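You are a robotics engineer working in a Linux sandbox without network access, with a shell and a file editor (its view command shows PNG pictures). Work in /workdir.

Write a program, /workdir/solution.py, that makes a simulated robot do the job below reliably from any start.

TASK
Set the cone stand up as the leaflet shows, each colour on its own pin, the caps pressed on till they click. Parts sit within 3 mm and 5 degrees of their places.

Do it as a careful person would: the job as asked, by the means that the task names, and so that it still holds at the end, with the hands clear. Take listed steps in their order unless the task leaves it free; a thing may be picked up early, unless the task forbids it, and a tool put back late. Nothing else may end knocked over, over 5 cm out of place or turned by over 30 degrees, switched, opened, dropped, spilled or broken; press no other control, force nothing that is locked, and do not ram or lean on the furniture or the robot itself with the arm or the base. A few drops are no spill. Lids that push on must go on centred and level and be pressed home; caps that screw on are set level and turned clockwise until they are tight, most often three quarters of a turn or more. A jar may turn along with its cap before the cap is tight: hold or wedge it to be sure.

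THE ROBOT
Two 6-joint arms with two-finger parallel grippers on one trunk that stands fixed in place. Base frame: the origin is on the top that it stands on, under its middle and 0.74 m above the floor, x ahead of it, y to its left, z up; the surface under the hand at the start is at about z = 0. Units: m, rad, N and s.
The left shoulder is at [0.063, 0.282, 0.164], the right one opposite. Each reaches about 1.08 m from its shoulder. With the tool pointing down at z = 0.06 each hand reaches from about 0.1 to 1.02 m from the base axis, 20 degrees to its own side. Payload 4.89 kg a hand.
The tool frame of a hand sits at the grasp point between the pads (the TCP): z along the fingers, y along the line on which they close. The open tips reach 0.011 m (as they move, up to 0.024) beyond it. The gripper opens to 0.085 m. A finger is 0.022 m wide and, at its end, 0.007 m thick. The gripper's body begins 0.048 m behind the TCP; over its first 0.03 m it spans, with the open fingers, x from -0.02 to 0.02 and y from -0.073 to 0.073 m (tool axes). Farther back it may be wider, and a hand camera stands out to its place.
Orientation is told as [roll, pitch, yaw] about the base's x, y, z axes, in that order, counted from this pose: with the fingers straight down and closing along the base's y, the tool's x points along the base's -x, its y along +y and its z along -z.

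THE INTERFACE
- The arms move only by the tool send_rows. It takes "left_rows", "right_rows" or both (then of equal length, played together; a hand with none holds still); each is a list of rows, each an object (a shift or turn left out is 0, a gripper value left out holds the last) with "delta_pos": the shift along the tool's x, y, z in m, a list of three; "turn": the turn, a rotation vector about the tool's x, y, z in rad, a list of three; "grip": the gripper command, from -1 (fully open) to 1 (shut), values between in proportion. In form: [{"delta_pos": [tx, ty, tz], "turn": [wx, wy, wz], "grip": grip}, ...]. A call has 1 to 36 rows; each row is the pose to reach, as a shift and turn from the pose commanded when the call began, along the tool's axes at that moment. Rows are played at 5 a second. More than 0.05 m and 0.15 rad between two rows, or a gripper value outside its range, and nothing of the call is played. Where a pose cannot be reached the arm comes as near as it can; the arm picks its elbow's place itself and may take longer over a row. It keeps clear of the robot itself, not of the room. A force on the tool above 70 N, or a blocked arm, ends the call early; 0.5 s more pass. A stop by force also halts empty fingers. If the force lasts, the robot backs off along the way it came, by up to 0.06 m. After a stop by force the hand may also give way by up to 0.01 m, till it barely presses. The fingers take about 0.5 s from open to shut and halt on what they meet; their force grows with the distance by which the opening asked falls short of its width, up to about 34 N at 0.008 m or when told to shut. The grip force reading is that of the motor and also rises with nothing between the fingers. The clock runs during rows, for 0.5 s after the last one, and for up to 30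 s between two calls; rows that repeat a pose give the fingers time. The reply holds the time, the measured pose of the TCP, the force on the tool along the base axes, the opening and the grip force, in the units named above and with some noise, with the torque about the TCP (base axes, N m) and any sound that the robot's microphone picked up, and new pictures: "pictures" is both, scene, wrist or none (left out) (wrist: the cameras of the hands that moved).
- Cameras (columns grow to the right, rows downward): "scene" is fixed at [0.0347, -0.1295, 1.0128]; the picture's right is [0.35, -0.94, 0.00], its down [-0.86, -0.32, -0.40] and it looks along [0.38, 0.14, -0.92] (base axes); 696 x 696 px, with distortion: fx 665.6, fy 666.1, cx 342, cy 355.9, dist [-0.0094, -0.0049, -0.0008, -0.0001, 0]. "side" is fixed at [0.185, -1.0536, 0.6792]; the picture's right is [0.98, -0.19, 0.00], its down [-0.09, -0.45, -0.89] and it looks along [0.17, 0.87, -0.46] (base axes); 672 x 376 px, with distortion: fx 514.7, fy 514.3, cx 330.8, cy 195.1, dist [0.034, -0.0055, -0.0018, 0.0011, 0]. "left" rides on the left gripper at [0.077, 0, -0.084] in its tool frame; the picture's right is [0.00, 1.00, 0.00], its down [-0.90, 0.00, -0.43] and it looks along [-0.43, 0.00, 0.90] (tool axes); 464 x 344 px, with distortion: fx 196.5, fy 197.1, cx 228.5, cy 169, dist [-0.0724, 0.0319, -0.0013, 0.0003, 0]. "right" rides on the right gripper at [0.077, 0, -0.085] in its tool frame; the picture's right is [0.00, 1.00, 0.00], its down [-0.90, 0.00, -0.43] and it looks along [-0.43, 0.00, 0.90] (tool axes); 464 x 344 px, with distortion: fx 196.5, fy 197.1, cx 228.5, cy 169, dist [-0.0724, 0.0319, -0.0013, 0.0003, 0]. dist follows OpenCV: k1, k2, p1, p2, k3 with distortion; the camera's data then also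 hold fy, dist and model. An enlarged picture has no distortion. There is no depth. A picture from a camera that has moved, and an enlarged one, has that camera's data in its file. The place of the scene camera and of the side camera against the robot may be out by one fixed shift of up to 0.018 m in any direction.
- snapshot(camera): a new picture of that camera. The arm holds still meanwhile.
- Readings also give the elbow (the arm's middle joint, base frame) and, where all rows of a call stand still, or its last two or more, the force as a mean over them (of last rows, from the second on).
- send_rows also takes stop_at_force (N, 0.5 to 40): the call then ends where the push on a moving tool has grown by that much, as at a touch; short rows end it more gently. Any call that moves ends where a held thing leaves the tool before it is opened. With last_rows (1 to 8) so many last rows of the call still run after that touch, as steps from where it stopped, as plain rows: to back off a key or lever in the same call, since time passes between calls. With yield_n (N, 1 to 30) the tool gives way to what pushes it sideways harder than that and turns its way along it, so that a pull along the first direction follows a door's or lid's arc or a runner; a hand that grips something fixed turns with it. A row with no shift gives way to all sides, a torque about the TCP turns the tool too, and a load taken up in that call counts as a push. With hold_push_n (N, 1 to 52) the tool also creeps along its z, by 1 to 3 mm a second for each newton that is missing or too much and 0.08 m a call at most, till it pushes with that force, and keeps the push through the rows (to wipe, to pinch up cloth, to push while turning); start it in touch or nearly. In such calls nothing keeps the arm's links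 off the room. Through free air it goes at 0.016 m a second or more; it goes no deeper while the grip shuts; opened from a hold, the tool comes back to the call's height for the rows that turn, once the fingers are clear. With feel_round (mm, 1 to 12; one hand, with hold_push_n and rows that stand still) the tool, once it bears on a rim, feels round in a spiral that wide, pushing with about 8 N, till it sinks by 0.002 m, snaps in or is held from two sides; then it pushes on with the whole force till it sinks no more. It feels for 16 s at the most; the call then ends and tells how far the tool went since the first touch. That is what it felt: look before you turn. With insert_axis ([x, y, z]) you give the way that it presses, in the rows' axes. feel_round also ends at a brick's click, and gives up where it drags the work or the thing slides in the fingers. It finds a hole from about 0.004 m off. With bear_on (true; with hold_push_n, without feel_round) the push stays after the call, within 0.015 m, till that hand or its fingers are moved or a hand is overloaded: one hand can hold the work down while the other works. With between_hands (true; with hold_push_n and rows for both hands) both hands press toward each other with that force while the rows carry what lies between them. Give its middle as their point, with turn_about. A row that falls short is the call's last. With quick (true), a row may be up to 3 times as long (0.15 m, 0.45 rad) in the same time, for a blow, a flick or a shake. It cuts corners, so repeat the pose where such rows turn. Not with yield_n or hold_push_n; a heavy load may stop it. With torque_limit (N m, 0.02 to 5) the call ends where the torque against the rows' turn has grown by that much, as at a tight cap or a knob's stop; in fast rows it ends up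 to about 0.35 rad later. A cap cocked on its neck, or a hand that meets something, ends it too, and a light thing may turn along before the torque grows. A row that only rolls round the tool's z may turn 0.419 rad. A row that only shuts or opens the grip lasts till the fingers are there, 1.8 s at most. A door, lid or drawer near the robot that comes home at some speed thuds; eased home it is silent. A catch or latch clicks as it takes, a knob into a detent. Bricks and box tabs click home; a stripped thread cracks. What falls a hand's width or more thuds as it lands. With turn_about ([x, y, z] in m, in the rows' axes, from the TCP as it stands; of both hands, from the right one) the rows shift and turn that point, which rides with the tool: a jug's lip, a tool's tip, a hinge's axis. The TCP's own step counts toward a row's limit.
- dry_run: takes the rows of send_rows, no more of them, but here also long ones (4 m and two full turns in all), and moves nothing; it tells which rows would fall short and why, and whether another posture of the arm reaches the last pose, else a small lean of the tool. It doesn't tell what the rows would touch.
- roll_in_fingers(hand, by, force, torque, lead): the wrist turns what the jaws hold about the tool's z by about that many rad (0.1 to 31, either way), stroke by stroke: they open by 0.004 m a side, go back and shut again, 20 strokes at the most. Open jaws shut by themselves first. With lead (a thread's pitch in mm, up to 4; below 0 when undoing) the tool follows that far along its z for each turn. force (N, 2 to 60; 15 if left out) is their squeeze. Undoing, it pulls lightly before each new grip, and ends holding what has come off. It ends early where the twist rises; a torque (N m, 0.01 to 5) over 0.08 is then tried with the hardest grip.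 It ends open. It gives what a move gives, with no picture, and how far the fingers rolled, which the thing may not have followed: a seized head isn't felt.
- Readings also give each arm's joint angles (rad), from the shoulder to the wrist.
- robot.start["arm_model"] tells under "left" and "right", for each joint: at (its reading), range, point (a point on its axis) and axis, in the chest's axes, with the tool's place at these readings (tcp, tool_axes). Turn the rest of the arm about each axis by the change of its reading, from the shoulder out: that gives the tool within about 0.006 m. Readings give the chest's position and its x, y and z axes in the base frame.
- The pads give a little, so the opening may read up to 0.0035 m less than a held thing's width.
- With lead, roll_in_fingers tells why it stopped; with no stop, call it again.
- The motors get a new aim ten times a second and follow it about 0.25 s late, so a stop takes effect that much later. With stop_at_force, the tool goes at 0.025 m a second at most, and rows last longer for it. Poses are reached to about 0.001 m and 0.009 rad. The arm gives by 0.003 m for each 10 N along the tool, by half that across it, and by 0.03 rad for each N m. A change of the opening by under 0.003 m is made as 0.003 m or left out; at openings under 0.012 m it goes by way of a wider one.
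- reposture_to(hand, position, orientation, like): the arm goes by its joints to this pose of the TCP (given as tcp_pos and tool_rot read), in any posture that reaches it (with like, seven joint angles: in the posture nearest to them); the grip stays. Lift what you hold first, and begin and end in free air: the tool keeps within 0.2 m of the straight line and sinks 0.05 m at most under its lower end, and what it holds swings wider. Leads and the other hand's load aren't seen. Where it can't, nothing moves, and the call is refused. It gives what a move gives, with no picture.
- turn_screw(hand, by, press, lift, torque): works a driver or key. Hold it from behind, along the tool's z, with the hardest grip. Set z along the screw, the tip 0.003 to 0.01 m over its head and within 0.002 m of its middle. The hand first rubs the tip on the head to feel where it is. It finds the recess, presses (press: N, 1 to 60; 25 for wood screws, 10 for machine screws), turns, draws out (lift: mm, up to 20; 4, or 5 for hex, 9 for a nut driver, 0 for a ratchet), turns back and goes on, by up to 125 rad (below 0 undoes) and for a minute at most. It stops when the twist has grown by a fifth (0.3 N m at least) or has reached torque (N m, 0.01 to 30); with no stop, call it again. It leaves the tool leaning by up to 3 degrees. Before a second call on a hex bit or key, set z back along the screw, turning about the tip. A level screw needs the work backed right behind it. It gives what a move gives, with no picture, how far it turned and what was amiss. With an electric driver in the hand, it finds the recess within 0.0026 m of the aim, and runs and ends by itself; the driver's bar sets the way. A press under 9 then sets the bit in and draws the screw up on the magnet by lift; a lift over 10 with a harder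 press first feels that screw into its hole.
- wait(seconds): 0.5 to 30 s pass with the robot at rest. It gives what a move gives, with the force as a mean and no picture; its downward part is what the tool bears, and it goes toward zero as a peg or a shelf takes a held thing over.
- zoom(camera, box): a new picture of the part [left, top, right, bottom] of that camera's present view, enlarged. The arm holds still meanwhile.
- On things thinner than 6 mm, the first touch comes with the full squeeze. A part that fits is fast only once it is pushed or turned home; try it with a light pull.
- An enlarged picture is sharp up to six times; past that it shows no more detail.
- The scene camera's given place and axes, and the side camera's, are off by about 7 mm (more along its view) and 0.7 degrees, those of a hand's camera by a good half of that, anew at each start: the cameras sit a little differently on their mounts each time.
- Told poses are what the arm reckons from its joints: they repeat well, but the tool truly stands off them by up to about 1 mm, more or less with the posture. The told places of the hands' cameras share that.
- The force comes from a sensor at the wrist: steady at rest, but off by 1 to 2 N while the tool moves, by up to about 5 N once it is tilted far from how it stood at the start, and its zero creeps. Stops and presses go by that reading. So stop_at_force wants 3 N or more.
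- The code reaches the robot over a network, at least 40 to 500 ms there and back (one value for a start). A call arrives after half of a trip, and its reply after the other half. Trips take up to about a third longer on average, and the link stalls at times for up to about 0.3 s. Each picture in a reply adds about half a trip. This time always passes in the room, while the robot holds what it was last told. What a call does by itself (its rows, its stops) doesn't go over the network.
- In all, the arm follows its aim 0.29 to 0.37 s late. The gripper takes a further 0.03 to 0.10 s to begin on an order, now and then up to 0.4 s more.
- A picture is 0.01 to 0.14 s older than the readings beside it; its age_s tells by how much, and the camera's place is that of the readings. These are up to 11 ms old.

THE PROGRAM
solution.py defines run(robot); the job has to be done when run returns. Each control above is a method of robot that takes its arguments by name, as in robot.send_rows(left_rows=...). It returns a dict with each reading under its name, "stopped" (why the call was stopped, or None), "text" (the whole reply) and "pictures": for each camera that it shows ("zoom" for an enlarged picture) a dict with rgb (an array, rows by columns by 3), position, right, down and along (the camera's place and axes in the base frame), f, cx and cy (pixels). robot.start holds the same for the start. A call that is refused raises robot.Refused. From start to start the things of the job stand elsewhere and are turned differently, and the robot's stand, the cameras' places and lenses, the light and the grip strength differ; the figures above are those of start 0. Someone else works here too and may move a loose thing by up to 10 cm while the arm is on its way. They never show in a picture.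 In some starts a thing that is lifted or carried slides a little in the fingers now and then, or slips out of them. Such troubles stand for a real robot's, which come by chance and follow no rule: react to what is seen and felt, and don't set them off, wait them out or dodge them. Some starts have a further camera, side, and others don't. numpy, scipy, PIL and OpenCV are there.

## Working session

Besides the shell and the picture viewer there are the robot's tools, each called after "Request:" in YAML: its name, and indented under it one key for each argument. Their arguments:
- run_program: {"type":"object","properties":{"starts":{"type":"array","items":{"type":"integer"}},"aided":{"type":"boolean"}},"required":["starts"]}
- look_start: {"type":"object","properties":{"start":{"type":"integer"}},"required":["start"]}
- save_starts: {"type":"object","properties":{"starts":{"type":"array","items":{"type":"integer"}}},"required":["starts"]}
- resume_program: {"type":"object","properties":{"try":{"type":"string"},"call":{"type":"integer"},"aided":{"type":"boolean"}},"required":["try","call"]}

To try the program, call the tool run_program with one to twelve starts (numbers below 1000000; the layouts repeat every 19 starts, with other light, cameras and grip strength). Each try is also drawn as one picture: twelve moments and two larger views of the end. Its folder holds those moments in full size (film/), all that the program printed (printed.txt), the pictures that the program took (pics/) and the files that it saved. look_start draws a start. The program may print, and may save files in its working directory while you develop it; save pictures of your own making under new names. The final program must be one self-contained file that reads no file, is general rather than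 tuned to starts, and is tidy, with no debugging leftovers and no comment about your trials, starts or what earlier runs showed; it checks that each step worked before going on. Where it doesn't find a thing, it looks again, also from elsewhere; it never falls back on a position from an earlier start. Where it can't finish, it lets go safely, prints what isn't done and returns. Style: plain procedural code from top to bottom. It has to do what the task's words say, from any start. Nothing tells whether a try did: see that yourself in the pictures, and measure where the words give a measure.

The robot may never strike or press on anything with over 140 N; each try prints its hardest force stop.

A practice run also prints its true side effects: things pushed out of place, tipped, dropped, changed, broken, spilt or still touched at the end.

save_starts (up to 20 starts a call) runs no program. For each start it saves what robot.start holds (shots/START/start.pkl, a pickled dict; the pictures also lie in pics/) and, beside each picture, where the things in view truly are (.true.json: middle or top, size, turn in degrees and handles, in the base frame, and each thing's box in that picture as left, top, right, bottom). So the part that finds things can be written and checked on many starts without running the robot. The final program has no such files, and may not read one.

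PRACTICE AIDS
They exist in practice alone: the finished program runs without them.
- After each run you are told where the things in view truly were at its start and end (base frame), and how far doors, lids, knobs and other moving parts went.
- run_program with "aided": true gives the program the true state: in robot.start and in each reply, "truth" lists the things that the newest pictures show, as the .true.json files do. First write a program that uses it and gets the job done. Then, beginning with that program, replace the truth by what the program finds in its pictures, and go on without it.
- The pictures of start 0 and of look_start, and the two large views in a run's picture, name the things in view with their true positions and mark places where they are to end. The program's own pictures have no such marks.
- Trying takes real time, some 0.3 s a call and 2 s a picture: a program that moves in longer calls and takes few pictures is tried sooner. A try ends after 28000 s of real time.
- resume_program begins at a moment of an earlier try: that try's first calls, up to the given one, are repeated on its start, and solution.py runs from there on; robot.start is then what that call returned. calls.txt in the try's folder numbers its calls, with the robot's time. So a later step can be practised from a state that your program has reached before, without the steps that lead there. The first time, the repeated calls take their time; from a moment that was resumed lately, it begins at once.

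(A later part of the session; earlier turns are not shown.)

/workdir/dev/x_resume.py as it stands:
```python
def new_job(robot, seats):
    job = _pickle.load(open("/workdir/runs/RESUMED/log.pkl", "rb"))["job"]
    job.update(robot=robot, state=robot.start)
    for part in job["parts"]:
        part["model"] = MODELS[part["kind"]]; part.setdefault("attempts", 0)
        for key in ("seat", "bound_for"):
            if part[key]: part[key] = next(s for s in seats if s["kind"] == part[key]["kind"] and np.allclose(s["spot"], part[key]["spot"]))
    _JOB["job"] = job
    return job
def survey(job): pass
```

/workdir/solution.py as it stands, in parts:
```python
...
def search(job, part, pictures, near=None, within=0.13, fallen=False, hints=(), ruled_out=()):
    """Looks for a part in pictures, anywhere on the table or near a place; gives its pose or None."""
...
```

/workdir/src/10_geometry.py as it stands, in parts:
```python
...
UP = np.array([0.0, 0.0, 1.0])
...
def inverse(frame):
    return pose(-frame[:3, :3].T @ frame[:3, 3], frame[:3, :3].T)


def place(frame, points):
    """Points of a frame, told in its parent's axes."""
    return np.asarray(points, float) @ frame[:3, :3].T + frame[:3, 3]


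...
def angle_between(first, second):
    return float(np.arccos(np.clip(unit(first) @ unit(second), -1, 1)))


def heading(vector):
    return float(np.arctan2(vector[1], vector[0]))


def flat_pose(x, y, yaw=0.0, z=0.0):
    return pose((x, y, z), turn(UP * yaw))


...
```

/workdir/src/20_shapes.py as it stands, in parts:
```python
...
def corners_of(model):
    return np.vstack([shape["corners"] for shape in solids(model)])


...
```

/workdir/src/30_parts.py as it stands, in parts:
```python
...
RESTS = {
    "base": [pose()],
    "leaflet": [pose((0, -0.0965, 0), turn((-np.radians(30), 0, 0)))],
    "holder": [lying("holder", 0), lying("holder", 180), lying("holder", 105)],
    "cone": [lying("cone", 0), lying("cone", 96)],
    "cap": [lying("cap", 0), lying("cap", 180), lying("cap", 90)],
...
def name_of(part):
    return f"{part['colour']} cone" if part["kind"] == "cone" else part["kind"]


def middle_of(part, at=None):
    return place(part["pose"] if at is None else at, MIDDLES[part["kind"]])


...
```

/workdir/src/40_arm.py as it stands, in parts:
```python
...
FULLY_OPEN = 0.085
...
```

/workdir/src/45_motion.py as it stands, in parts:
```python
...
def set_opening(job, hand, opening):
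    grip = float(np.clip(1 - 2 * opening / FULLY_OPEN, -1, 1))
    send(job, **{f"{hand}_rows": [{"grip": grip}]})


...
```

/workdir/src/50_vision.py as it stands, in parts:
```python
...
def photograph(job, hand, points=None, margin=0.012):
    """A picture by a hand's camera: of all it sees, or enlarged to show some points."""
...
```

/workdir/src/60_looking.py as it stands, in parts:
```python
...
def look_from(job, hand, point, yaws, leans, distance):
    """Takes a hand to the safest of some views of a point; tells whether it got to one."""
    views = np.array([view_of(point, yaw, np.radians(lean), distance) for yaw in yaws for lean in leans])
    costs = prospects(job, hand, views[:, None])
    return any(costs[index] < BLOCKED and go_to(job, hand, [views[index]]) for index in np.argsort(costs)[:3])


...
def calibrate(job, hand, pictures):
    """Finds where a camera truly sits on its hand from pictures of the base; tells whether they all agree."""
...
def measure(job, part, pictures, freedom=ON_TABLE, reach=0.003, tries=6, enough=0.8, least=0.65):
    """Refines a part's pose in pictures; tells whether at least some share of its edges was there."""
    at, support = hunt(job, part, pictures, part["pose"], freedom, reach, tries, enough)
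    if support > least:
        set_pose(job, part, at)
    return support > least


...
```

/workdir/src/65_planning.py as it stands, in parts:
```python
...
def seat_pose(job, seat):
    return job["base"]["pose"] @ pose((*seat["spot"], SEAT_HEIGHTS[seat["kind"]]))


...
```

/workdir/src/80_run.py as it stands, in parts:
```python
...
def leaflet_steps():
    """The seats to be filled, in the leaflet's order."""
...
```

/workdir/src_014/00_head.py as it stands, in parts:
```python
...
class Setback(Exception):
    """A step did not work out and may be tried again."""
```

View /workdir/dev/ends033.png

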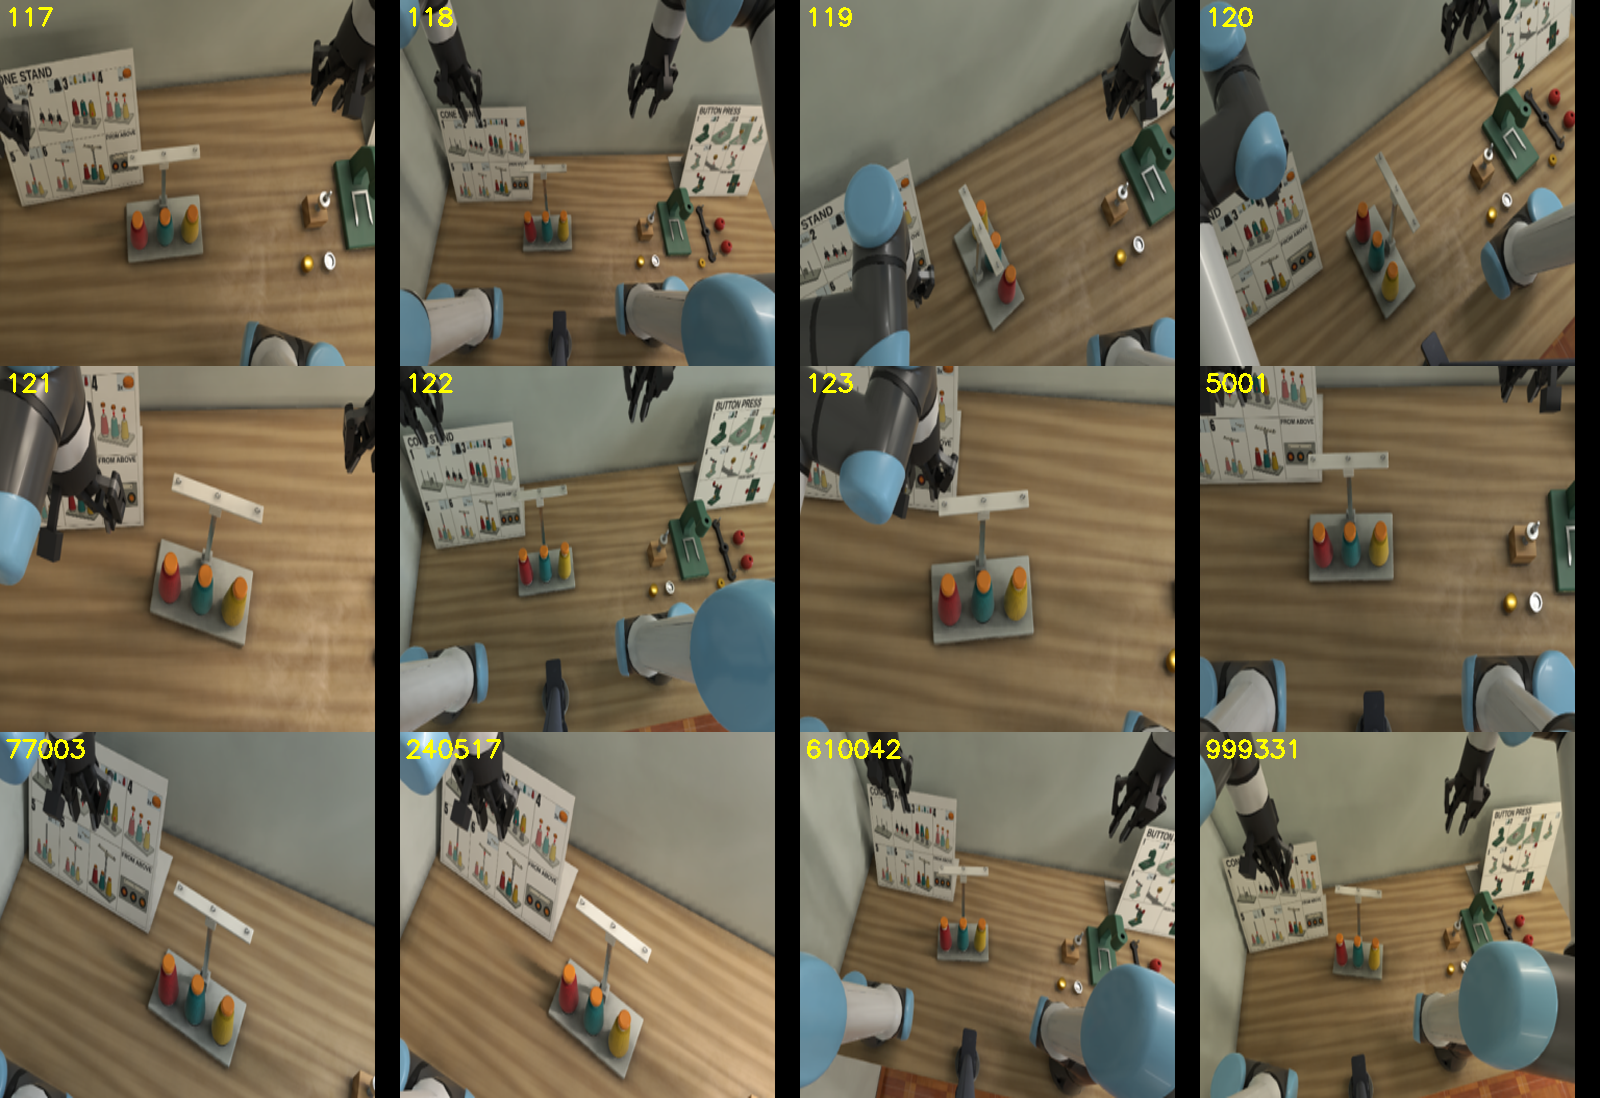

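```bash
cd /workdir && f=$(ls shots/6/pics/*scene*.true.json shots/6/*scene*.true.json 2>/dev/null | head -1); echo $f; head -c 1200 $f; echo; tail -5 runs/033_start120/calls.txt; ls runs/033_start120/pics | tail -8; ls dev
```

```text
shots/6/pics/000_scene.true.json
{"time_s": 0.0, "things": [{"name": "stand base", "centre": [0.317, 0.009, 0.073], "size": [0.25, 0.13, 0.146], "yaw": -177.0, "tilt": 0, "foot_top_z": [0.0, 0.146], "box": [364, 258, 487, 409]}, {"name": "cone holder", "centre": [0.057, 0.128, 0.021], "size": [0.05, 0.05, 0.041], "yaw": 4.0, "tilt": 0, "foot_top_z": [0.0, 0.041], "box": [281, 407, 309, 430]}, {"name": "red thread cone", "centre": [0.265, -0.257, 0.057], "size": [0.058, 0.058, 0.113], "yaw": 161.0, "tilt": 0, "foot_top_z": [0.0, 0.113], "box": [531, 409, 578, 449]}, {"name": "cone holder", "centre": [0.222, 0.355, 0.021], "size": [0.05, 0.05, 0.041], "yaw": -136.0, "tilt": 0, "foot_top_z": [0.0, 0.041], "box": [228, 270, 254, 299]}, {"name": "teal thread cone", "centre": [0.462, -0.135, 0.057], "size": [0.058, 0.058, 0.113], "yaw": -76.0, "tilt": 0, "foot_top_z": [0.0, 0.113], "box": [518, 278, 560, 324]}, {"name": "cone holder", "centre": [0.215, 0.145, 0.021], "size": [0.05, 0.05, 0.041], "yaw": -130.0, "tilt": 0, "foot_top_z": [0.0, 0.041], "box": [320, 329, 348, 358]}, {"name": "yellow thread cone", "centre": [0.072, -0.095, 0.057], "size": [0.058, 0.058, 0.113], "yaw": -169.0, "tilt": 0, "foot_top_z": [0.0, 0.
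740 1039.2 s send_rows
741 1044.8 s send_rows
742 1046.0 s send_rows
743 1046.1 s dry_run
744 1047.4 s send_rows
774_zoom.json
774_zoom.png
776_zoom.json
776_zoom.png
794_zoom.json
794_zoom.png
795_zoom.json
795_zoom.png
build.py
c1.py
c2.py
cache
cases.py
check032.py
d1.py
d2.py
d3.py
d4.py
d5.py
d6.py
d7.py
d8.py
data.py
drop.py
drop_g.py
drop_mg.py
e1.py
e2.py
e3.py
e4.py
ed.py
ends032.png
ends033.png
head.py
load.py
m1.py
m108.png
m2.py
m3.py
m4.py
mastlog.sh
measure.py
mini.py
mock.py
mock2.py
mock3.py
sheet.py
show.py
stats.py
t_calib.py
t_calib2.py
t_col.py
t_find.py
t_ik.py
t_leaf.py
t_plan.py
t_search.py
t_survey.py
t_tip.py
tumble.py
v_grip.py
v_layers.py
wrapper.py
x_calib.py
x_drag.py
x_peek.py
x_resume.py
x_soft.py
```

```bash
cd /workdir && sed -n '1749,1800p' solution.py; grep -n "SEAT_ROOM\|^TRAVELS\|^HOVER\|PICK_ROOM =" solution.py | head; cat dev/build.py
```

```text
def let_go(job, part, room):
    hand = part["hand"]
    set_opening(job, hand, part["width"] + room)
    part["hand"] = None


def set_down(job, part):
    """Puts a held part on a free spot of the table, the way that it is best taken up again."""
    def outlook(option):
        plans = pick_plans(job, dict(part, pose=option[1], hand=None), part["bound_for"])
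        return option[0] + (plans[0]["cost"] if plans else 50)

    hand = part["hand"]
    for *_, course in sorted(table_options(job, part, hand, part["grip"], part["width"])[:20], key=outlook)[:6]:
        if go_to(job, hand, course):
            break
    else:
        raise Setback(f"there is no place to set the {name_of(part)} down")
    if not feel_down(job, hand, 0.06, 0.003, 4):
        feel_down(job, hand, 0.028, 0.0008, 4)
    let_go(job, part, TABLE_ROOM)
    lose(part)
    rise(job, hand, 0.08)


def check_base(job, hand, close_ups=()):
    """Measures the base with a hand's camera; failing that, a free hand looks for it, once for each grip."""
    base, before = job["base"], job["base"]["pose"]
    freedom = np.diag([0.003, 0.003, 0.001, 0.002, 0.002, 0.02])
    if not measure(job, base, [portrait(job, hand, base), *close_ups], freedom, tries=12) and not job["base_confirmed"]:
        relocate_base(job)
        job["base_confirmed"] = gap(before, base["pose"])[0] < 0.003
        raise Setback("the base had to be looked for")


def measure_seat(job, part, seat):
    """Measures the pin, socket or mast that a held part hangs over, and gives the part's place on it."""
    hand, here = part["hand"], tool(job, part["hand"])
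    mouth = place(seat_pose(job, seat), TRAVELS[part["kind"]] * UP)
    if part["kind"] != "guide":
        check_base(job, hand, [photograph(job, hand, mouth, 0.03)])
        return seat_pose(job, seat)
    pictures = []
    for side in (-0.03, 0.03):
        glide(job, hand, here @ pose((0, side, 0)))
        pictures.append(photograph(job, hand, mouth, 0.025))
    glide(job, hand, here)
    mast = next(other for other in job["parts"] if other["kind"] == "mast")
    if not measure(job, mast, pictures, np.diag([0.002, 0.002, 0.001, 0.005, 0.005, 0.02]), tries=12, enough=0.88):
        relocate_base(job)
        lose(mast)
        raise Setback("the mast is not where it was")
1469:TRAVELS = {"holder": 0.128, "cone": 0.124, "cap": 0.011, "mast": 0.040, "guide": 0.025}
1470:HOVER = 0.025
1475:PICK_ROOM, SEAT_ROOM, TABLE_ROOM = 0.02, 0.012, 0.016
1571:    costs = prospects(job, hand, visited, hand_spheres(width + SEAT_ROOM, part, grip), [part], "stand")
1860:    let_go(job, part, SEAT_ROOM)
import glob,sys
text=''.join(open(f).read() for f in sorted(glob.glob('/workdir/src/*.py')))
if 'final' not in sys.argv: text+=open('/workdir/dev/wrapper.py').read()
for a in sys.argv[1:]:
    if a.startswith('only='): text=text.replace('#EXTRA',f'_open1 = open_seats\ndef open_seats(job, seats):\n    return [s for s in _open1(job, seats) if s["kind"] in {a[5:].split(",")!r}]\n#EXTRA')
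    if a.endswith('.py'): text=text.replace('#EXTRA',open(a).read()+'\n#EXTRA')
compile(text,'solution.py','exec')
open('/workdir/solution.py','w').write(text); print(len(text.splitlines()),'lines')
for a in sys.argv[1:]:
    if a.startswith('resume='):
        text=text.replace('#EXTRA',open('/workdir/dev/x_resume.py').read().replace('RESUMED',a[7:])+'\n#EXTRA'); open('/workdir/solution.py','w').write(text)
```

```bash
cd /workdir && python3 - <<'EOF'
import glob,re,numpy as np
pins=np.array([(-82,-18),(0,-18),(82,-18)])
out={'cone':[],'holder':[]}; rel={'cone':[],'holder':[]}
for f in sorted(glob.glob('runs/02[4-9]_*/dev.log')+glob.glob('runs/03*/dev.log')):
    last=None
    for l in open(f):
        m=re.search(r'down .*B\[\s*(\S+)\s+(\S+)\s+([-\d.]+)\s*\]',l)
        if m: last=np.array([float(x) for x in m.groups()])
        m=re.search(r'm#\d+ (cone|holder) .*B\[\s*(\S+)\s+(\S+)\s+([-\d.]+)\s*\]',l)
        if m:
            p=np.array([float(x) for x in m.groups()[1:]])
            d=p[:2]-pins; d=d[np.argmin(np.linalg.norm(d,axis=1))]
            if np.linalg.norm(d)<6 and 14<p[2]<26:
                out[m[1]].append(np.linalg.norm(d))
                if last is not None: rel[m[1]].append(np.linalg.norm(last[:2]-pins,axis=1).min())
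for k,v in out.items():
    v=np.array(v); print(k,len(v),'after release pct 50/90/99/max',np.percentile(v,[50,90,99,100]).round(2),'before',np.percentile(rel[k],[50,90,99,100]).round(2))
    print(np.histogram(v,np.arange(0,4,.25))[0])
EOF
cat dev/x_resume.py; cat dev/x_peek.py; grep -n "^def measure\b\|^def measure(" -A32 solution.py; grep -n "^def portrait" -A14 solution.py; grep -n "^def photograph" -A30 solution.py
```

```text
cone 72 after release pct 50/90/99/max [0.84 1.17 1.53 1.56] before [0.66 1.14 1.55 1.72]
[ 4 12 16 24 10  4  2  0  0  0  0  0  0  0  0]
holder 76 after release pct 50/90/99/max [0.54 0.93 1.32 1.39] before [0.52 0.85 1.02 1.03]
[ 9 21 26 14  4  2  0  0  0  0  0  0  0  0  0]
def new_job(robot, seats):
    job = _pickle.load(open("/workdir/runs/RESUMED/log.pkl", "rb"))["job"]
    job.update(robot=robot, state=robot.start)
    for part in job["parts"]:
        part["model"] = MODELS[part["kind"]]; part.setdefault("attempts", 0)
        for key in ("seat", "bound_for"):
            if part[key]: part[key] = next(s for s in seats if s["kind"] == part[key]["kind"] and np.allclose(s["spot"], part[key]["spot"]))
    _JOB["job"] = job
    return job
def survey(job): pass
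def survey(job):
    s = job["state"]
    print(s["left_joint angles"], s["left_elbow"], s["left_tcp_pos"], s["left_tool_rot"])
    j = joints_for(job, "left", tool(job, "left")); print(j.tolist())
    c, r = standing_spheres(job, "left"); print([(np.round(a, 3).tolist(), b) for a, b in zip(c[SHOULDER:HAND:3], r[SHOULDER:HAND:3])])
    for cam in ("side", "scene"):
        p = job["robot"].snapshot(camera=cam)["pictures"][cam]; print(cam, p["position"]); cv2.imwrite(cam + "_peek.png", p["rgb"][:, :, ::-1])
    glide(job, "right", camera_at((0.4, -0.15, 0.6), np.radians(90), np.radians(60)))
    cv2.imwrite("hand_peek.png", photograph(job, "right")["rgb"][:, :, ::-1].astype(np.uint8))
    raise Setback("peek")
def stand_clear(job): pass
1343:def measure(job, part, pictures, freedom=ON_TABLE, reach=0.003, tries=6, enough=0.8, least=0.65):
1344-    """Refines a part's pose in pictures; tells whether at least some share of its edges was there."""
1345-    at, support = hunt(job, part, pictures, part["pose"], freedom, reach, tries, enough)
1346-    if support > least:
1347-        set_pose(job, part, at)
1348-    return support > least
1349-
1350-
1351-def eye_of(job, hand):
1352-    return (tool(job, hand) @ CAMERA_MOUNT @ job["camera_fix"][hand])[:3, 3]
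1353-
1354-
1355-def swing_tip(job, mast, tip):
1356-    """Notes that the held mast runs from between the pads to a point."""
1357-    old, axis = mast["pose"][:3, 3], mast["pose"][:3, 2]
1358-    pads = old + axis * (axis @ (place(tool(job, mast["hand"]), (0, 0, 0.013)) - old))
1359-    set_pose(job, mast, pose(tip, aligning(axis, unit(pads - tip)) @ mast["pose"][:3, :3]))
1360-
1361-
1362-def measure_tip(job, mast):
1363-    """Finds in which direction the held mast's lower end is seen; its distance is only told by touch.
1364-
1365-    The mast is pictured against three backgrounds. It ends at the first edge across it that any of them shows.
1366-    """
1367-    hand, here, pictures = mast["hand"], tool(job, mast["hand"]), []
1368-    for height in (0.036, 0.018, 0.0):
1369-        play(job, hand, line(tool(job, hand), shifted(here, height * UP)))
1370-        pictures.append(photograph(job, hand, mast["pose"][:3, 3], 0.04))
1371-    last, along = pictures[-1], mast["pose"][:3, 2]
1372-    pictures = [dict(last, smooth=picture["smooth"]) for picture in pictures]
1373-    axes = np.c_[np.cross(here[:3, 1], along), here[:3, 1], along]
1374-    freedom = block_diag(axes * (0, 0.0015, 0), axes * (0.015, 0.004, 0.01))
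1375-    measure(job, mast, pictures, freedom, tries=12, least=0.4)
839:def portrait(job, hand, part, margin=0.012):
840-    return photograph(job, hand, place(part["pose"], corners_of(part["model"])), margin)
841-
842-
843-def fill_hull(job, picture, mask, points):
844-    pixels, depth = project(job, picture, points)
845-    if depth.max() > 0.005:
846-        hull = cv2.convexHull(np.round(pixels.clip(-4000, 4000) * 4).astype(np.int32))
847-        cv2.fillConvexPoly(mask, hull, 1, cv2.LINE_8, 2)
848-
849-
850-def silhouette(job, picture, model, at, grow=0.0):
851-    mask = np.zeros(picture["rgb"].shape[:2], np.uint8)
852-    for shape in solids(model):
853-        corners = shape["corners"] + grow * np.sign(np.round(shape["corners"] - shape["corners"].mean(axis=0), 6))
818:def photograph(job, hand, points=None, margin=0.012):
819-    """A picture by a hand's camera: of all it sees, or enlarged to show some points."""
820-    lens = job["lenses"][hand]
821-    size = np.array(lens["rgb"].shape[1::-1])
822-    low, high = np.zeros(2), size
823-    if points is not None:
824-        local = place(inverse(tool(job, hand) @ CAMERA_MOUNT @ job["camera_fix"][hand]), np.atleast_2d(points))
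825-        depth = local[:, 2:].clip(0.03)
826-        rays = np.c_[(local[:, :2] / depth).clip(-1.4, 1.4), np.ones(len(local))]
827-        matrix = np.array([[lens["f"], 0, lens["cx"]], [0, lens.get("fy", lens["f"]), lens["cy"]], [0, 0, 1]])
828-        distortion = np.asarray(lens.get("dist", np.zeros(5)), float)
829-        pixels = cv2.projectPoints(rays, np.zeros(3), np.zeros(3), matrix, distortion)[0][:, 0]
830-        pad = margin * lens["f"] / depth
831-        low, high = (pixels - pad).min(axis=0).clip(0, size), (pixels + pad).max(axis=0).clip(0, size)
832-        half = size / 2 * np.clip(((high - low) / size).max(), 1 / 6, 1)
833-        middle = ((low + high) / 2).clip(half, size - half)
834-        low, high = middle - half, middle + half
835-    reply = job["robot"].zoom(camera=hand, box=[int(round(value)) for value in (*low, *high)])
836-    return read_picture(job, hand, reply["pictures"]["zoom"])
837-
838-
839-def portrait(job, hand, part, margin=0.012):
840-    return photograph(job, hand, place(part["pose"], corners_of(part["model"])), margin)
841-
842-
843-def fill_hull(job, picture, mask, points):
844-    pixels, depth = project(job, picture, points)
845-    if depth.max() > 0.005:
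846-        hull = cv2.convexHull(np.round(pixels.clip(-4000, 4000) * 4).astype(np.int32))
847-        cv2.fillConvexPoly(mask, hull, 1, cv2.LINE_8, 2)
848-
```

```bash
cd /workdir && grep -n "^def survey" -A42 solution.py; grep -n "^def calibrate" -A36 solution.py | head -100; grep -n "^def camera_at" -A12 solution.py; grep -n "^def go_to" -A25 solution.py;  grep -n "^def column" -A6 solution.py; grep -n "^def seat_pose" -A12 solution.py; grep -n "^def set_pose" -A8 solution.py; grep -n "^def hunt" -A25 solution.py
```

```text
1320:def survey(job):
1321-    """Finds the walls, the parts and what else stands about, and calibrates the cameras."""
1322-    base = job["base"]
1323-    pictures = overview(job)
1324-    find_walls(job, pictures)
1325-    base["pose"] = search(job, base, pictures)
1326-    for x, y in itertools.product((0.3, 0.5), (0.0, 0.25, -0.25)):
1327-        if base["pose"] is None:
1328-            pictures += views_round(job, np.array([x, y, 0]), 0.5)
1329-            base["pose"] = search(job, base, pictures)
1330-    if base["pose"] is None:
1331-        raise Setback("the base is not to be seen")
1332-    for hand in HANDS:
1333-        calibrate(job, hand, pictures)
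1334-    take_stock(job, pictures)
1335-    if look_from(job, "right", np.array([0.36, -0.5, 0]), (0, 0.5, -0.5), (10, 20), 0.52):
1336-        pictures.append(photograph(job, "right"))
1337-        find_clutter(job, pictures)
1338-    for hand in HANDS:
1339-        calibrate_closely(job, hand)
1340-    take_stock(job, pictures)
1341-
1342-
1343-def measure(job, part, pictures, freedom=ON_TABLE, reach=0.003, tries=6, enough=0.8, least=0.65):
1344-    """Refines a part's pose in pictures; tells whether at least some share of its edges was there."""
1345-    at, support = hunt(job, part, pictures, part["pose"], freedom, reach, tries, enough)
1346-    if support > least:
1347-        set_pose(job, part, at)
1348-    return support > least
1349-
1350-
1351-def eye_of(job, hand):
1352-    return (tool(job, hand) @ CAMERA_MOUNT @ job["camera_fix"][hand])[:3, 3]
1353-
1354-
1355-def swing_tip(job, mast, tip):
1356-    """Notes that the held mast runs from between the pads to a point."""
1357-    old, axis = mast["pose"][:3, 3], mast["pose"][:3, 2]
1358-    pads = old + axis * (axis @ (place(tool(job, mast["hand"]), (0, 0, 0.013)) - old))
1359-    set_pose(job, mast, pose(tip, aligning(axis, unit(pads - tip)) @ mast["pose"][:3, :3]))
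1360-
1361-
1362-def measure_tip(job, mast):
1282:def calibrate(job, hand, pictures):
1283-    """Finds where a camera truly sits on its hand from pictures of the base; tells whether they all agree."""
1284-    base, before = job["base"], job["camera_fix"][hand]
1285-    pictures = [picture for picture in pictures if picture["hand"] == hand]
1286-    for scatter in (0.5, 0.5, 0.5, 0.5, 1, 1, 1, 1) if pictures else ():
1287-        at = base["pose"]
1288-        for reach in (0.015, 0.005):
1289-            at, support, _ = fit(job, base, pictures, at, ON_TABLE, reach, calibrating=True)
1290-        if support > 0.77:
1291-            set_pose(job, base, at)
1292-            return True
1293-        job["camera_fix"][hand] = before @ nudge(scatter * CAMERA_DOUBT * job["random"].normal(size=6))
1294-    job["camera_fix"][hand] = before
1295-    return False
1296-
1297-
1298:def calibrate_closely(job, hand):
1299-    """Calibrates a hand's camera on close views of the base from all round."""
1300-    for start in (0.0, 0.6, -0.6):
1301-        pictures = []
1302-        for yaw, lean in ((-2.1, 10), (-0.7, -20), (0.7, 15), (2.1, -15), (0, 30)):
1303-            yaws = start + yaw - 0.5 * SIDE[hand] + np.array([0, -0.3, 0.3])
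1304-            if look_from(job, hand, middle_of(job["base"]) + 0.02 * UP, yaws, (lean, lean / 2), 0.3):
1305-                pictures.append(portrait(job, hand, job["base"]))
1306-        if len(pictures) > 2 and calibrate(job, hand, pictures):
1307-            return
1308-        relocate_base(job)
1309-    raise Setback(f"the {hand} camera cannot be calibrated")
1310-
1311-
1312-def take_stock(job, pictures):
1313-    find_walls(job, pictures)
1314-    for part in job["parts"]:
1315-        if part["pose"] is None:
1316-            part["pose"] = search(job, part, pictures)
1317-    find_clutter(job, pictures)
1318-
1319-
1320-def survey(job):
1321-    """Finds the walls, the parts and what else stands about, and calibrates the cameras."""
1322-    base = job["base"]
1323-    pictures = overview(job)
1324-    find_walls(job, pictures)
1325-    base["pose"] = search(job, base, pictures)
1326-    for x, y in itertools.product((0.3, 0.5), (0.0, 0.25, -0.25)):
1327-        if base["pose"] is None:
1328-            pictures += views_round(job, np.array([x, y, 0]), 0.5)
1329-            base["pose"] = search(job, base, pictures)
1330-    if base["pose"] is None:
1331-        raise Setback("the base is not to be seen")
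1332-    for hand in HANDS:
1333-        calibrate(job, hand, pictures)
1334-    take_stock(job, pictures)
1249:def camera_at(position, yaw, lean):
1250-    """The tool pose that puts the hand's camera at a position."""
1251-    rotation = tool_rotation(yaw, lean)
1252-    return pose(position - rotation @ CAMERA_MOUNT[:3, 3], rotation)
1253-
1254-
1255-def view_of(point, yaw, lean, distance):
1256-    """The tool pose from which the hand's camera sees a point clear of the fingers."""
1257-    sight = tool_rotation(yaw, lean) @ CAMERA_MOUNT[:3, :3] @ unit(np.array([0, -0.15, 1]))
1258-    return camera_at(point - distance * sight, yaw, lean)
1259-
1260-
1261-def look_from(job, hand, point, yaws, leans, distance):
758:def go_to(job, hand, tools):
759-    """Brings a hand to the first of a run of poses; tells whether there was a way."""
760-    if make_room(job, hand, tools) and travel(job, hand, tools[0], tools[1:]):
761-        return True
762-    return park(job, hand) and make_room(job, hand, tools) and travel(job, hand, tools[0], tools[1:])
763-
764-
765-# ---------------------------------------------------------------- pictures
766-
767-CAMERA_MOUNT = pose((0.077, 0, -0.0843), np.array([[0, -0.9028, -0.4301], [1, 0, 0], [0, -0.4301, 0.9028]]))
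768-
769-USUAL_WOOD = np.array([0.18, -0.33, 4.6])
770-
771-# Log of red and of blue over green, counted from the table's wood: lowest and highest.
772-TINTS = {"wood": ((-0.10, -0.14), (0.09, 0.11)), "grey": ((-0.36, 0.13), (-0.06, 0.48)),
773-         "orange": ((0.13, -1.4), (0.62, -0.04)), "red": ((0.45, 0.0), (1.6, 0.6)),
774-         "teal": ((-1.8, 0.0), (-0.5, 0.6)), "yellow": ((-0.22, -1.7), (0.13, -0.38))}
775-
776-
777-def camera_pose(job, picture):
778-    return picture["told"] @ job["camera_fix"][picture["hand"]]
779-
780-
781-def project(job, picture, points):
782-    """Pixels and depths of points."""
783-    local = place(inverse(camera_pose(job, picture)), points)
1511:def column(at, height):
1512-    """Poses straight down to a pose."""
1513-    return np.array([shifted(at, share * height * UP) for share in (1, 0.8, 0.6, 0.4, 0.2, 0.1, 0)])
1514-
1515-
1516-def from_above(at):
1517-    """Whether a tool pose comes down on the table with its fingers roughly side by side."""
1507:def seat_pose(job, seat):
1508-    return job["base"]["pose"] @ pose((*seat["spot"], SEAT_HEIGHTS[seat["kind"]]))
1509-
1510-
1511-def column(at, height):
1512-    """Poses straight down to a pose."""
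1513-    return np.array([shifted(at, share * height * UP) for share in (1, 0.8, 0.6, 0.4, 0.2, 0.1, 0)])
1514-
1515-
1516-def from_above(at):
1517-    """Whether a tool pose comes down on the table with its fingers roughly side by side."""
1518-    return abs(at[2, 1]) < 0.55 and at[2, 2] < -0.45
1519-
369:def set_pose(job, part, at):
370-    """Notes where a part is; what is fitted to it goes along."""
371-    for other, moved in riders(job, part, at):
372-        other["pose"] = moved
373-    if part["hand"]:
374-        part["grip"] = inverse(tool(job, part["hand"])) @ at
375-    part["pose"] = at
376-
377-
1029:def hunt(job, part, pictures, start, freedom, reach, tries, enough=0.8):
1030-    """Fits again and again from scattered guesses, so that no wrong edge can hold the model."""
1031-    best = fit(job, part, pictures, start, freedom, reach)
1032-    for index in range(tries):
1033-        if best[1] > enough:
1034-            break
1035-        scatter = job["random"].normal(size=6)
1036-        found = fit(job, part, pictures, start, freedom, reach, best[2] + 0.5 * scatter if index % 2 else scatter)
1037-        if found[1] > best[1] + 0.01:
1038-            best = found
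1039-    return best[:2]
1040-
1041-
1042-def upper_faces(model, at):
1043-    """A model made of the face that each of its boxes turns upward in a pose."""
1044-    axis = np.abs(at[2, :3]).argmax()
1045-    return [dict(shape, corners=shape["corners"][(shape["corners"] - shape["centre"])[:, axis] * at[2, axis] > 0])
1046-            for shape in model if shape["kind"] == "box"]
1047-
1048-
1049-def likeness(job, part, pictures, at):
1050-    """How well a part's outline and its colour agree in pictures, and how much of it is in view."""
1051-    hits = misses = seen = 0.0
1052-    for picture in pictures:
1053-        body = silhouette(job, picture, part["model"], at)
1054-        if not body.any():
```

```bash
cd /workdir && cp solution.py final_solution.py && cat dev/wrapper.py | head -90; grep -n "^def view_of\|^def look_at\|^def viewpoints\|^def views\|^def relocate_base\|^def look" -A22 solution.py | head -120
```

```text
# ================================================================ DEV ONLY
import pickle as _pickle, time as _time, traceback as _tb, sys as _sys
np.set_printoptions(precision=1, suppress=True, linewidth=200)
_LOG = open("dev.log", "w"); _SHOTS = []; _JOB = {}; _T0 = _time.time()
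def _log(*a):
    j = _JOB.get("job"); print(f"[{_JOB.get('n',0)}|{j['state']['clock'] if j else 0:.0f}]", *a, file=_LOG, flush=True)
def _d(a, b, part=None):
    p = MIDDLES[part["kind"]] * 0 if part else np.zeros(3)
    return f"{(place(b,p)-place(a,p))*1e3}mm {turn_vector(b[:3,:3]@a[:3,:3].T)*1e3}mrad"
def _draw(job, part, pic, at, text):
    im = np.ascontiguousarray(pic["rgb"].clip(0, 255).astype(np.uint8))
    for u in visible_edges(job, pic, part, at)[1]: cv2.circle(im, (int(u[0] * 8), int(u[1] * 8)), 6, (0, 255, 0), -1, cv2.LINE_AA, 3)
    cv2.putText(im, f"{len(_SHOTS)} {text}", (4, 16), 0, 0.5, (255, 0, 255), 1, cv2.LINE_AA)
    _SHOTS.append(cv2.imencode(".jpg", im[:, :, ::-1], [1, 88])[1])
def _slim(job):
    j = {k: v for k, v in job.items() if k not in ("robot", "lenses", "state")}
    j["state"] = {k: v for k, v in job["state"].items() if k != "pictures"}
    j["lenses"] = {h: {k: (v if k != "rgb" else v[:, :, :0]) for k, v in job["lenses"][h].items()} for h in HANDS}
    return j
def _pack(pics):
    return [{k: (v if k != "rgb" else ((p["smooth"] / 22) ** 2 - 10).clip(0, 255).astype(np.uint8) if p is not pics[-1] and v is pics[-1]["rgb"] else v.astype(np.uint8)) for k, v in p.items() if k not in ("smooth", "colours", "robot", "free")} for p in pics]
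_CASES = []
def _case(name, job, part, pics, *a):
    import zlib
    _CASES.append((name, len(_SHOTS), zlib.compress(_pickle.dumps((_slim(job), part, _pack(pics), a)), 1)))
class _Robot:
    def __init__(s, r): s._r = r; s.start = r.start; s.Refused = r.Refused
    def __getattr__(s, name):
        def call(**kw):
            _JOB["n"] = _JOB.get("n", 0) + 1
            r = getattr(s._r, name)(**kw)
            if name == "dry_run":
                if "fall short" in r["text"]: _log("DRY", r["text"][:150].replace("\n", " | "))
            else:
                h = "left" if "left_rows" in kw else "right"
                if r.get("heard") or (r.get("stopped") and "as much as was asked" not in r["stopped"]):
                    _log("  reply", str(r.get("stopped"))[:90], r.get("heard"), r.get(h + "_force"), r.get(h + "_tcp_pos"), r.get(h + "_gripper_width"))
            if r.get("truth"): _JOB["truth"] = r["truth"]
            return r
        return call
def _wrap(name, before=None, after=None):
    if name not in globals(): return
    f = globals()[name]
    def g(*a, **k):
        m = before(*a, **k) if before else None
        try: r = f(*a, **k)
        except Setback as e:
            if not getattr(e, "seen", 0): _log("SETBACK in", name, e); e.seen = 1
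            raise
        if after: after(m, r, *a, **k)
        return r
    globals()[name] = g
_fit0 = fit
def fit(job, part, pictures, start, *a, **k):
    r = _fit0(job, part, pictures, start, *a, **k); _JOB["fit"] = r; _JOB["fits"] = _JOB.get("fits", 0) + 1; return r
def _h0(job, part, pics, start, *a, **k):
    if _JOB.get("quiet"): return
    _JOB["fits"] = 0; _case("hunt", job, part, pics, start, *a)
def _h1(m, r, job, part, pics, start, *a, **k):
    if _JOB.get("quiet"): return
    ax = tool(job, part["hand"])[:3, :3] if part["hand"] else np.eye(3)
    rel = (inverse(job['base']['pose']) @ r[0])
    _log(f"  m#{len(_SHOTS)}", part["kind"] + "*" * bool(part["hand"]), f"{r[1]:.2f}/{_JOB['fits']}", ax.T @ (r[0][:3, 3] - start[:3, 3]) * 1e3, (ax.T @ turn_vector(r[0][:3, :3] @ start[:3, :3].T) * 1e3).round().astype(int),
         f"B{rel[:3, 3] * 1e3}" if not part["hand"] and rel[2, 3] > 0.012 and abs(rel[0, 3]) < 0.13 and abs(rel[1, 3]) < 0.07 else "")
    for p in pics: _draw(job, part, p, r[0], f"{name_of(part)} {r[1]:.2f}")
_wrap("hunt", _h0, _h1)
def _quiet(name):
    f = globals()[name]
    def g(*a, **k):
        _JOB["quiet"] = _JOB.get("quiet", 0) + 1
        try: return f(*a, **k)
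        finally: _JOB["quiet"] -= 1
    globals()[name] = g
_quiet("search"); _quiet("calibrate")
def _s1(m, r, job, part, pics, *a, **k):
    if r is None or len(pics) < 8: _log(f"  search #{len(_SHOTS)}", name_of(part), None if r is None else f"{middle_of(part, r) * 1e3} up {r[2,2]:.2f}")
    if len(pics) < 8:
        for p in pics: _draw(job, part, p, r if r is not None else pose((0, 0, -9)), "search " + name_of(part))
_wrap("search", lambda job, part, pics, *a, **k: _case("search", job, part, pics, a, k) if len(pics) < 8 else None, _s1)
_wrap("calibrate", None, lambda m, r, job, hand, pics: _log("calib", hand, r, len(pics), f"sup {_JOB['fit'][1]:.2f}", *[_d(pose(), job["camera_fix"][h]) for h in HANDS], job["base"]["pose"][:3, 3] * 1e3))
_wrap("advance", lambda job, seat: seat["steps"] or _log("FILL", seat["kind"], seat["colour"], seat["spot"] * 1e3, f"real {_time.time() - _T0:.0f}s"))
_wrap("pick_plans", None, lambda m, r, job, part, *a: any(part is p for p in job["parts"]) and _log("  plans", middle_of(part) * 1e3, [f"{p['cost']:.2f} {p['hand']} {np.degrees(angle_between(p['run'][0][:3, 2], -UP)):.0f} {p['direct']}" for p in r[:1]]))
_wrap("go_to", None, lambda m, r, job, hand, tools: r or _log("  NO WAY", hand, tools[0][:3, 3] * 1e3))
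_wrap("travel", None, lambda m, r, job, hand, goal, *a: r or _log("  no route", hand, goal[:3, 3] * 1e3))
def _f1(m, r, job, hand, depth, step, force, *a):
    p = load_of(job, hand)
    if p and depth > 0: _log(f"  down {depth*1e3:.1f} stop={r} F={job['state'][hand + '_force']} B{(inverse(job['base']['pose']) @ p['pose'])[:3, 3] * 1e3}")
_wrap("feel_down", None, _f1)
796:def look_up(job, picture, image, points):
797-    """The values of an image at points of the room; 0 outside it."""
798-    pixels, depth = project(job, picture, points)
799-    columns, rows = np.moveaxis(np.round(pixels).astype(int), -1, 0)
800-    inside = (depth > 0.02) & (columns >= 0) & (columns < image.shape[1]) & (rows >= 0) & (rows < image.shape[0])
801-    return np.where(inside, image[rows * inside, columns * inside], 0)
802-
803-
804-def read_picture(job, hand, shot):
805-    """A picture together with where the robot stood when it was taken."""
806-    left, _, right = np.linalg.svd(np.c_[shot["right"], shot["down"], shot["along"]])
807-    rgb = np.asarray(shot["rgb"], np.float32)
808-    load = load_of(job, hand)
809-    screens = [(gripper_model(opening_of(job, hand)), tool(job, hand))]
810-    own, other = standing_spheres(job, hand), standing_spheres(job, OTHER[hand])
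811-    return {"hand": hand, "told": pose(shot["position"], left @ right), "f": shot["f"],
812-            "centre": np.array([shot["cx"], shot["cy"]]), "rgb": rgb,
813-            "smooth": cv2.GaussianBlur(22 * np.sqrt(rgb + 10), (0, 0), 0.8),
814-            "screens": screens, "load": load, "load_pose": load and load["pose"],
815-            "arms": (np.vstack([own[0][:WRIST - 4], other[0]]), np.r_[own[1][:WRIST - 4], other[1]])}
816-
817-
818-def photograph(job, hand, points=None, margin=0.012):
--
1255:def view_of(point, yaw, lean, distance):
1256-    """The tool pose from which the hand's camera sees a point clear of the fingers."""
1257-    sight = tool_rotation(yaw, lean) @ CAMERA_MOUNT[:3, :3] @ unit(np.array([0, -0.15, 1]))
1258-    return camera_at(point - distance * sight, yaw, lean)
1259-
1260-
1261:def look_from(job, hand, point, yaws, leans, distance):
1262-    """Takes a hand to the safest of some views of a point; tells whether it got to one."""
1263-    views = np.array([view_of(point, yaw, np.radians(lean), distance) for yaw in yaws for lean in leans])
1264-    costs = prospects(job, hand, views[:, None])
1265-    return any(costs[index] < BLOCKED and go_to(job, hand, [views[index]]) for index in np.argsort(costs)[:3])
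1266-
1267-
1268-def overview(job):
1269-    """Pictures of the whole table from high above it."""
1270-    pictures = []
1271-    for hand in HANDS:
1272-        rise(job, hand, max(0.0, 0.39 - tool(job, hand)[2, 3]))
1273-        glide(job, hand, pose((0.42, 0.29 * SIDE[hand], 0.42), TOOL_DOWN))
1274-    for hand in HANDS:
1275-        for x, y, yaw, lean in ((0.38, 0.27, 0, -5), (0.36, 0.27, 0, 25), (0.32, 0.05, -30, 25), (0.40, 0.05, 0, -5)):
1276-            glide(job, hand, camera_at((x, y * SIDE[hand], 0.5), np.radians(yaw * SIDE[hand]), np.radians(lean)))
1277-            pictures.append(photograph(job, hand))
1278-        glide(job, hand, pose((0.42, 0.29 * SIDE[hand], 0.42), TOOL_DOWN))
1279-    return pictures
1280-
1281-
1282-def calibrate(job, hand, pictures):
1283-    """Finds where a camera truly sits on its hand from pictures of the base; tells whether they all agree."""
--
1420:def views_round(job, point, distance, part=None):
1421-    """Pictures of a place from two sides, by a hand that is free: wide ones, or of one part."""
1422-    pictures = []
1423-    for hand in sorted(HANDS, key=lambda hand: np.linalg.norm(job["feet"][hand] + (0.3, 0, 0) - point)):
1424-        if len(pictures) < 2 and not load_of(job, hand):
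1425-            set_opening(job, hand, FULLY_OPEN)
1426-            first = job["random"].uniform(-1.6, -0.6)
1427-            for yaw in (first, first + 2.0):
1428-                if look_from(job, hand, point, yaw + np.linspace(-0.6, 0.6, 5), (-10, 10), distance):
1429-                    pictures.append(portrait(job, hand, part, 0.03) if part else photograph(job, hand))
1430-    return pictures
1431-
1432-
1433-def relocate(job, part, hints=()):
1434-    """Looks for a part that is not where it was: first round that place, then all over the table."""
1435-    near = part["last_seen"] if part["last_seen"] is not None else TABLE_MIDDLE
1436-    spots = [np.array([x, y, 0.0]) for x in (0.15, 0.45) for y in (-0.4, -0.15, 0.1, 0.35)]
1437-    pictures, ruled_out = [], []
1438-    for spot in [near * (1, 1, 0)] + sorted(spots, key=lambda spot: np.linalg.norm(spot - near)):
1439-        pictures = views_round(job, spot, 0.42) + pictures[:2]
1440-        if not pictures:
1441-            continue
1442-        refresh(job, pictures[:2])
--
1454:def relocate_base(job):
1455-    """Looks for the base, with all that is fitted to it, round the place where it was."""
1456-    base = job["base"]
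1457-    for _ in range(3):
1458-        pictures = views_round(job, middle_of(base), 0.45)
1459-        at = search(job, base, pictures, middle_of(base), 0.16, hints=[base["pose"]]) if pictures else None
1460-        if at is not None:
1461-            return set_pose(job, base, at)
1462-    raise Setback("the base is not to be seen")
1463-
1464-
1465-# ---------------------------------------------------------------- choosing hand and grip
1466-
1467-# The height of a part's underside once it is home, and how far it travels on its pin or in its socket.
1468-SEAT_HEIGHTS = {"holder": 0.018, "cone": 0.0222, "cap": 0.1352, "mast": 0.018, "guide": 0.243}
1469-TRAVELS = {"holder": 0.128, "cone": 0.124, "cap": 0.011, "mast": 0.040, "guide": 0.025}
1470-HOVER = 0.025
1471-CLEAR_OF_PINS = 0.17
1472-DRAG = 0.06
1473-
1474-# How much wider than a part the fingers open to take it, to leave it at its seat, and to leave it on the table.
1475-PICK_ROOM, SEAT_ROOM, TABLE_ROOM = 0.02, 0.012, 0.016
1476-TABLE_MIDDLE = np.array([0.33, 0.0, 0.0])
```

```bash
cd /workdir && cat > dev/x_play.py <<'EOF'
def _gauge(job, hand, label):
    base = job["base"]; pictures = []
    for yaw, lean in ((-2.4, 25), (-1.6, 15), (-0.8, 25), (0, 30), (0.8, 20), (1.6, 15), (2.4, 25)):
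        if look_from(job, hand, middle_of(base) + 0.05 * UP, yaw + np.array([0, -0.25, 0.25]), (lean, lean / 2, lean + 12), 0.37):
            pictures.append(photograph(job, hand, place(base["pose"], corners_of(base["model"])), 0.01))
    print(label, len(pictures), "views; calibrated", calibrate(job, hand, pictures), calibrate(job, hand, pictures), np.round(base["pose"][:3, 3] * 1e3, 2), round(np.degrees(heading(base["pose"][:3, 0])), 2))
    for part in job["parts"]:
        if part["kind"] in ("cone", "cap"):
            for _ in range(3):
                ok = measure(job, part, pictures, np.diag([0.003, 0.003, 0.001, 0.015, 0.015, 0.001]), 0.003, 4)
            at = inverse(base["pose"]) @ part["pose"]
            mid = place(at, (0, 0, 0.0566 if part["kind"] == "cone" else 0.0068))
            d = (mid[:2] - part["seat"]["spot"]) * 1e3
            print(" ", name_of(part), ok, "%.2f" % _JOB["fit"][1], "off %.2f %.2f = %.2f mm, tilt %.2f deg" % (*d, np.linalg.norm(d), np.degrees(angle_between(at[:3, 2], UP))))
    t = _JOB.get("truth") or []
    t = t["things"] if isinstance(t, dict) else t
    print("  truth", [(x["name"], x["centre"][:2], x.get("tilt")) for x in t if "thread cone" in x["name"] or "cap" in x["name"] or "holder" in x["name"]])
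def survey(job):
    job["base"]["pose"] = flat_pose(0.317, 0.0095, np.radians(-177))
    job["parts"][1]["pose"] = flat_pose(0.518, 0.396, np.radians(-93)) @ RESTS["leaflet"][0]
    job["walls"] = np.array([0.72, 0.65])
    for seat in leaflet_steps():
        part = next(p for p in job["parts"][2:] if not p["seat"] and (p["kind"], p["colour"]) == (seat["kind"], seat["colour"]))
        part.update(seat=seat, pose=seat_pose(job, seat))
    set_opening(job, "right", FULLY_OPEN)
    _gauge(job, "right", "as left")
    _gauge(job, "right", "as left, again")
    raise Setback("probe")
def stand_clear(job): pass
EOF
python3 dev/build.py dev/x_play.py; tail -22 dev/wrapper.py
```

```text
2136 lines
_wrap("go_to", None, lambda m, r, job, hand, tools: r or _log("  NO WAY", hand, tools[0][:3, 3] * 1e3))
_wrap("travel", None, lambda m, r, job, hand, goal, *a: r or _log("  no route", hand, goal[:3, 3] * 1e3))
def _f1(m, r, job, hand, depth, step, force, *a):
    p = load_of(job, hand)
    if p and depth > 0: _log(f"  down {depth*1e3:.1f} stop={r} F={job['state'][hand + '_force']} B{(inverse(job['base']['pose']) @ p['pose'])[:3, 3] * 1e3}")
_wrap("feel_down", None, _f1)
for _n in ("pick", "insert", "set_down", "measure_load", "relocate", "survey", "glide", "play"): _wrap(_n)
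_wrap("new_job", None, lambda m, r, *a: _JOB.update(job=r))
_wrap("swing_tip", lambda job, part, tip: _log("  swing", (tip - part["pose"][:3, 3]) * 1e3))
_wrap("drag_plans", None, lambda m, r, job, part: _log("  DRAG", name_of(part), middle_of(part) * 1e3, [f"{c:.1f} {h} lean {np.degrees(angle_between(run[0][:3, 2], -UP)):.0f} {(run[-1, :3, 3] - run[-3, :3, 3]) * 1e3}" for c, h, run in r[:1]]))
_wrap("press", lambda job, part, seat: _log("  PRESS"))
_wrap("lose", lambda part: _log("  LOSE", name_of(part), middle_of(part) * 1e3))
_wrap("set_down", lambda job, part: _log("  SET DOWN", name_of(part)))
#EXTRA
_run0 = run
def run(robot):
    try: _run0(_Robot(robot))
    except Exception:
        _log(_tb.format_exc()); print(_tb.format_exc()[-600:])
    finally:
        _log("END", f"real {_time.time() - _T0:.0f}s")
        _pickle.dump({"shots": _SHOTS, "cases": _CASES, "job": _slim(_JOB["job"])}, open("log.pkl", "wb"))
```

Request:
resume_program:
  try: "033_start120"
  call: 744
  aided: true

```text
start 120: the program crashed; ended at 1055 s after 4 calls; force stops 0; side effects: none; picture: runs/034_start120/film.png
truly, at the start (base frame, m): stand base middle [0.317, 0.009, 0.073], turned -177.0 degrees; cone holder middle [0.057, 0.128, 0.021], turned 4.0 degrees; red thread cone middle [0.265, -0.257, 0.057], turned 161.0 degrees; cone holder middle [0.222, 0.355, 0.021], turned -136.0 degrees; teal thread cone middle [0.462, -0.135, 0.057], turned -76.0 degrees; cone holder middle [0.215, 0.145, 0.021], turned -130.0 degrees; yellow thread cone middle [0.072, -0.095, 0.057], turned -169.0 degrees; square mast middle [0.143, 0.138, 0.006], turned 54.0 degrees; thread guide middle [0.349, 0.256, 0.022], turned -100.0 degrees; cone cap middle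 [0.169, -0.151, 0.007], turned -17.0 degrees; cone cap middle [0.109, -0.291, 0.007], turned 3.0 degrees; cone cap middle [0.171, -0.276, 0.007], turned 19.0 degrees; leaflet middle [0.518, 0.396, 0.133], turned -93.0 degrees; press spindle middle [0.298, -0.45, 0.069], turned -90.0 degrees
truly, at the end (base frame, m): stand base middle [0.317, 0.01, 0.073], turned -177.0 degrees; cone holder middle [0.399, 0.031, 0.039], turned 54.0 degrees; red thread cone middle [0.4, 0.03, 0.079], turned 76.0 degrees; cone holder middle [0.234, 0.023, 0.039], turned 81.0 degrees; teal thread cone middle [0.316, 0.027, 0.079], turned -123.0 degrees; cone holder middle [0.316, 0.028, 0.039], turned -79.0 degrees; yellow thread cone middle [0.235, 0.023, 0.079], turned 107.0 degrees; square mast middle [0.319, -0.034, 0.143], turned 93.0 degrees; thread guide middle [0.319, -0.034, 0.265], turned 2.0 degrees; cone cap middle [0.398, 0.032, 0.142], turned 23.0 degrees; cone cap middle [0.316, 0.028, 0.142], turned 113.0 degrees; cone cap middle [0.234, 0.023, 0.142], turned 154.0 degrees; leaflet middle [0.518, 0.396, 0.133], turned -93.0 degrees
_run0(_Robot(robot))
         ~~~~~^^^^^^^^^^^^^^^
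  File "solution.py", line 1994, in run
    survey(job)
    ~~~~~~^^^^^
  File "solution.py", line 2123, in survey
    _gauge(job, "right", "as left")
    ~~~~~~^^^^^^^^^^^^^^^^^^^^^^^^^
  File "solution.py", line 2102, in _gauge
    pictures.append(photograph(job, hand, place(base["pose"], corners_of(base["model"])), 0.01))
                    ~~~~~~~~~~^^^^^^^^^^^^^^^^^^^^^^^^^^^^^^^^^^^^^^^^^^^^^^^^^^^^^^^^^^^^^^^^^
  File "solution.py", line 820, in photograph
    lens = job["lenses"][hand]
           ~~~~~~~~~~~~~^^^^^^
KeyError: 'right'

Traceback (most recent call last):
  File "solution.py", line 2136, in run
    _pickle.dump({"shots": _SHOTS, "cases": _CASES, "job": _slim(_JOB["job"])}, open("log.pkl", "wb"))
                                                           ~~~~~^^^^^^^^^^^^^
  File "solution.py", line 2020, in _slim
    j["lenses"] = {h: {k: (v if k != "rgb" else v[:, :, :0]) for k, v in job["lenses"][h].items()} for h in HANDS}
                                                                         ~~~~~~~~~~~~~^^^
KeyError: 'left'
```

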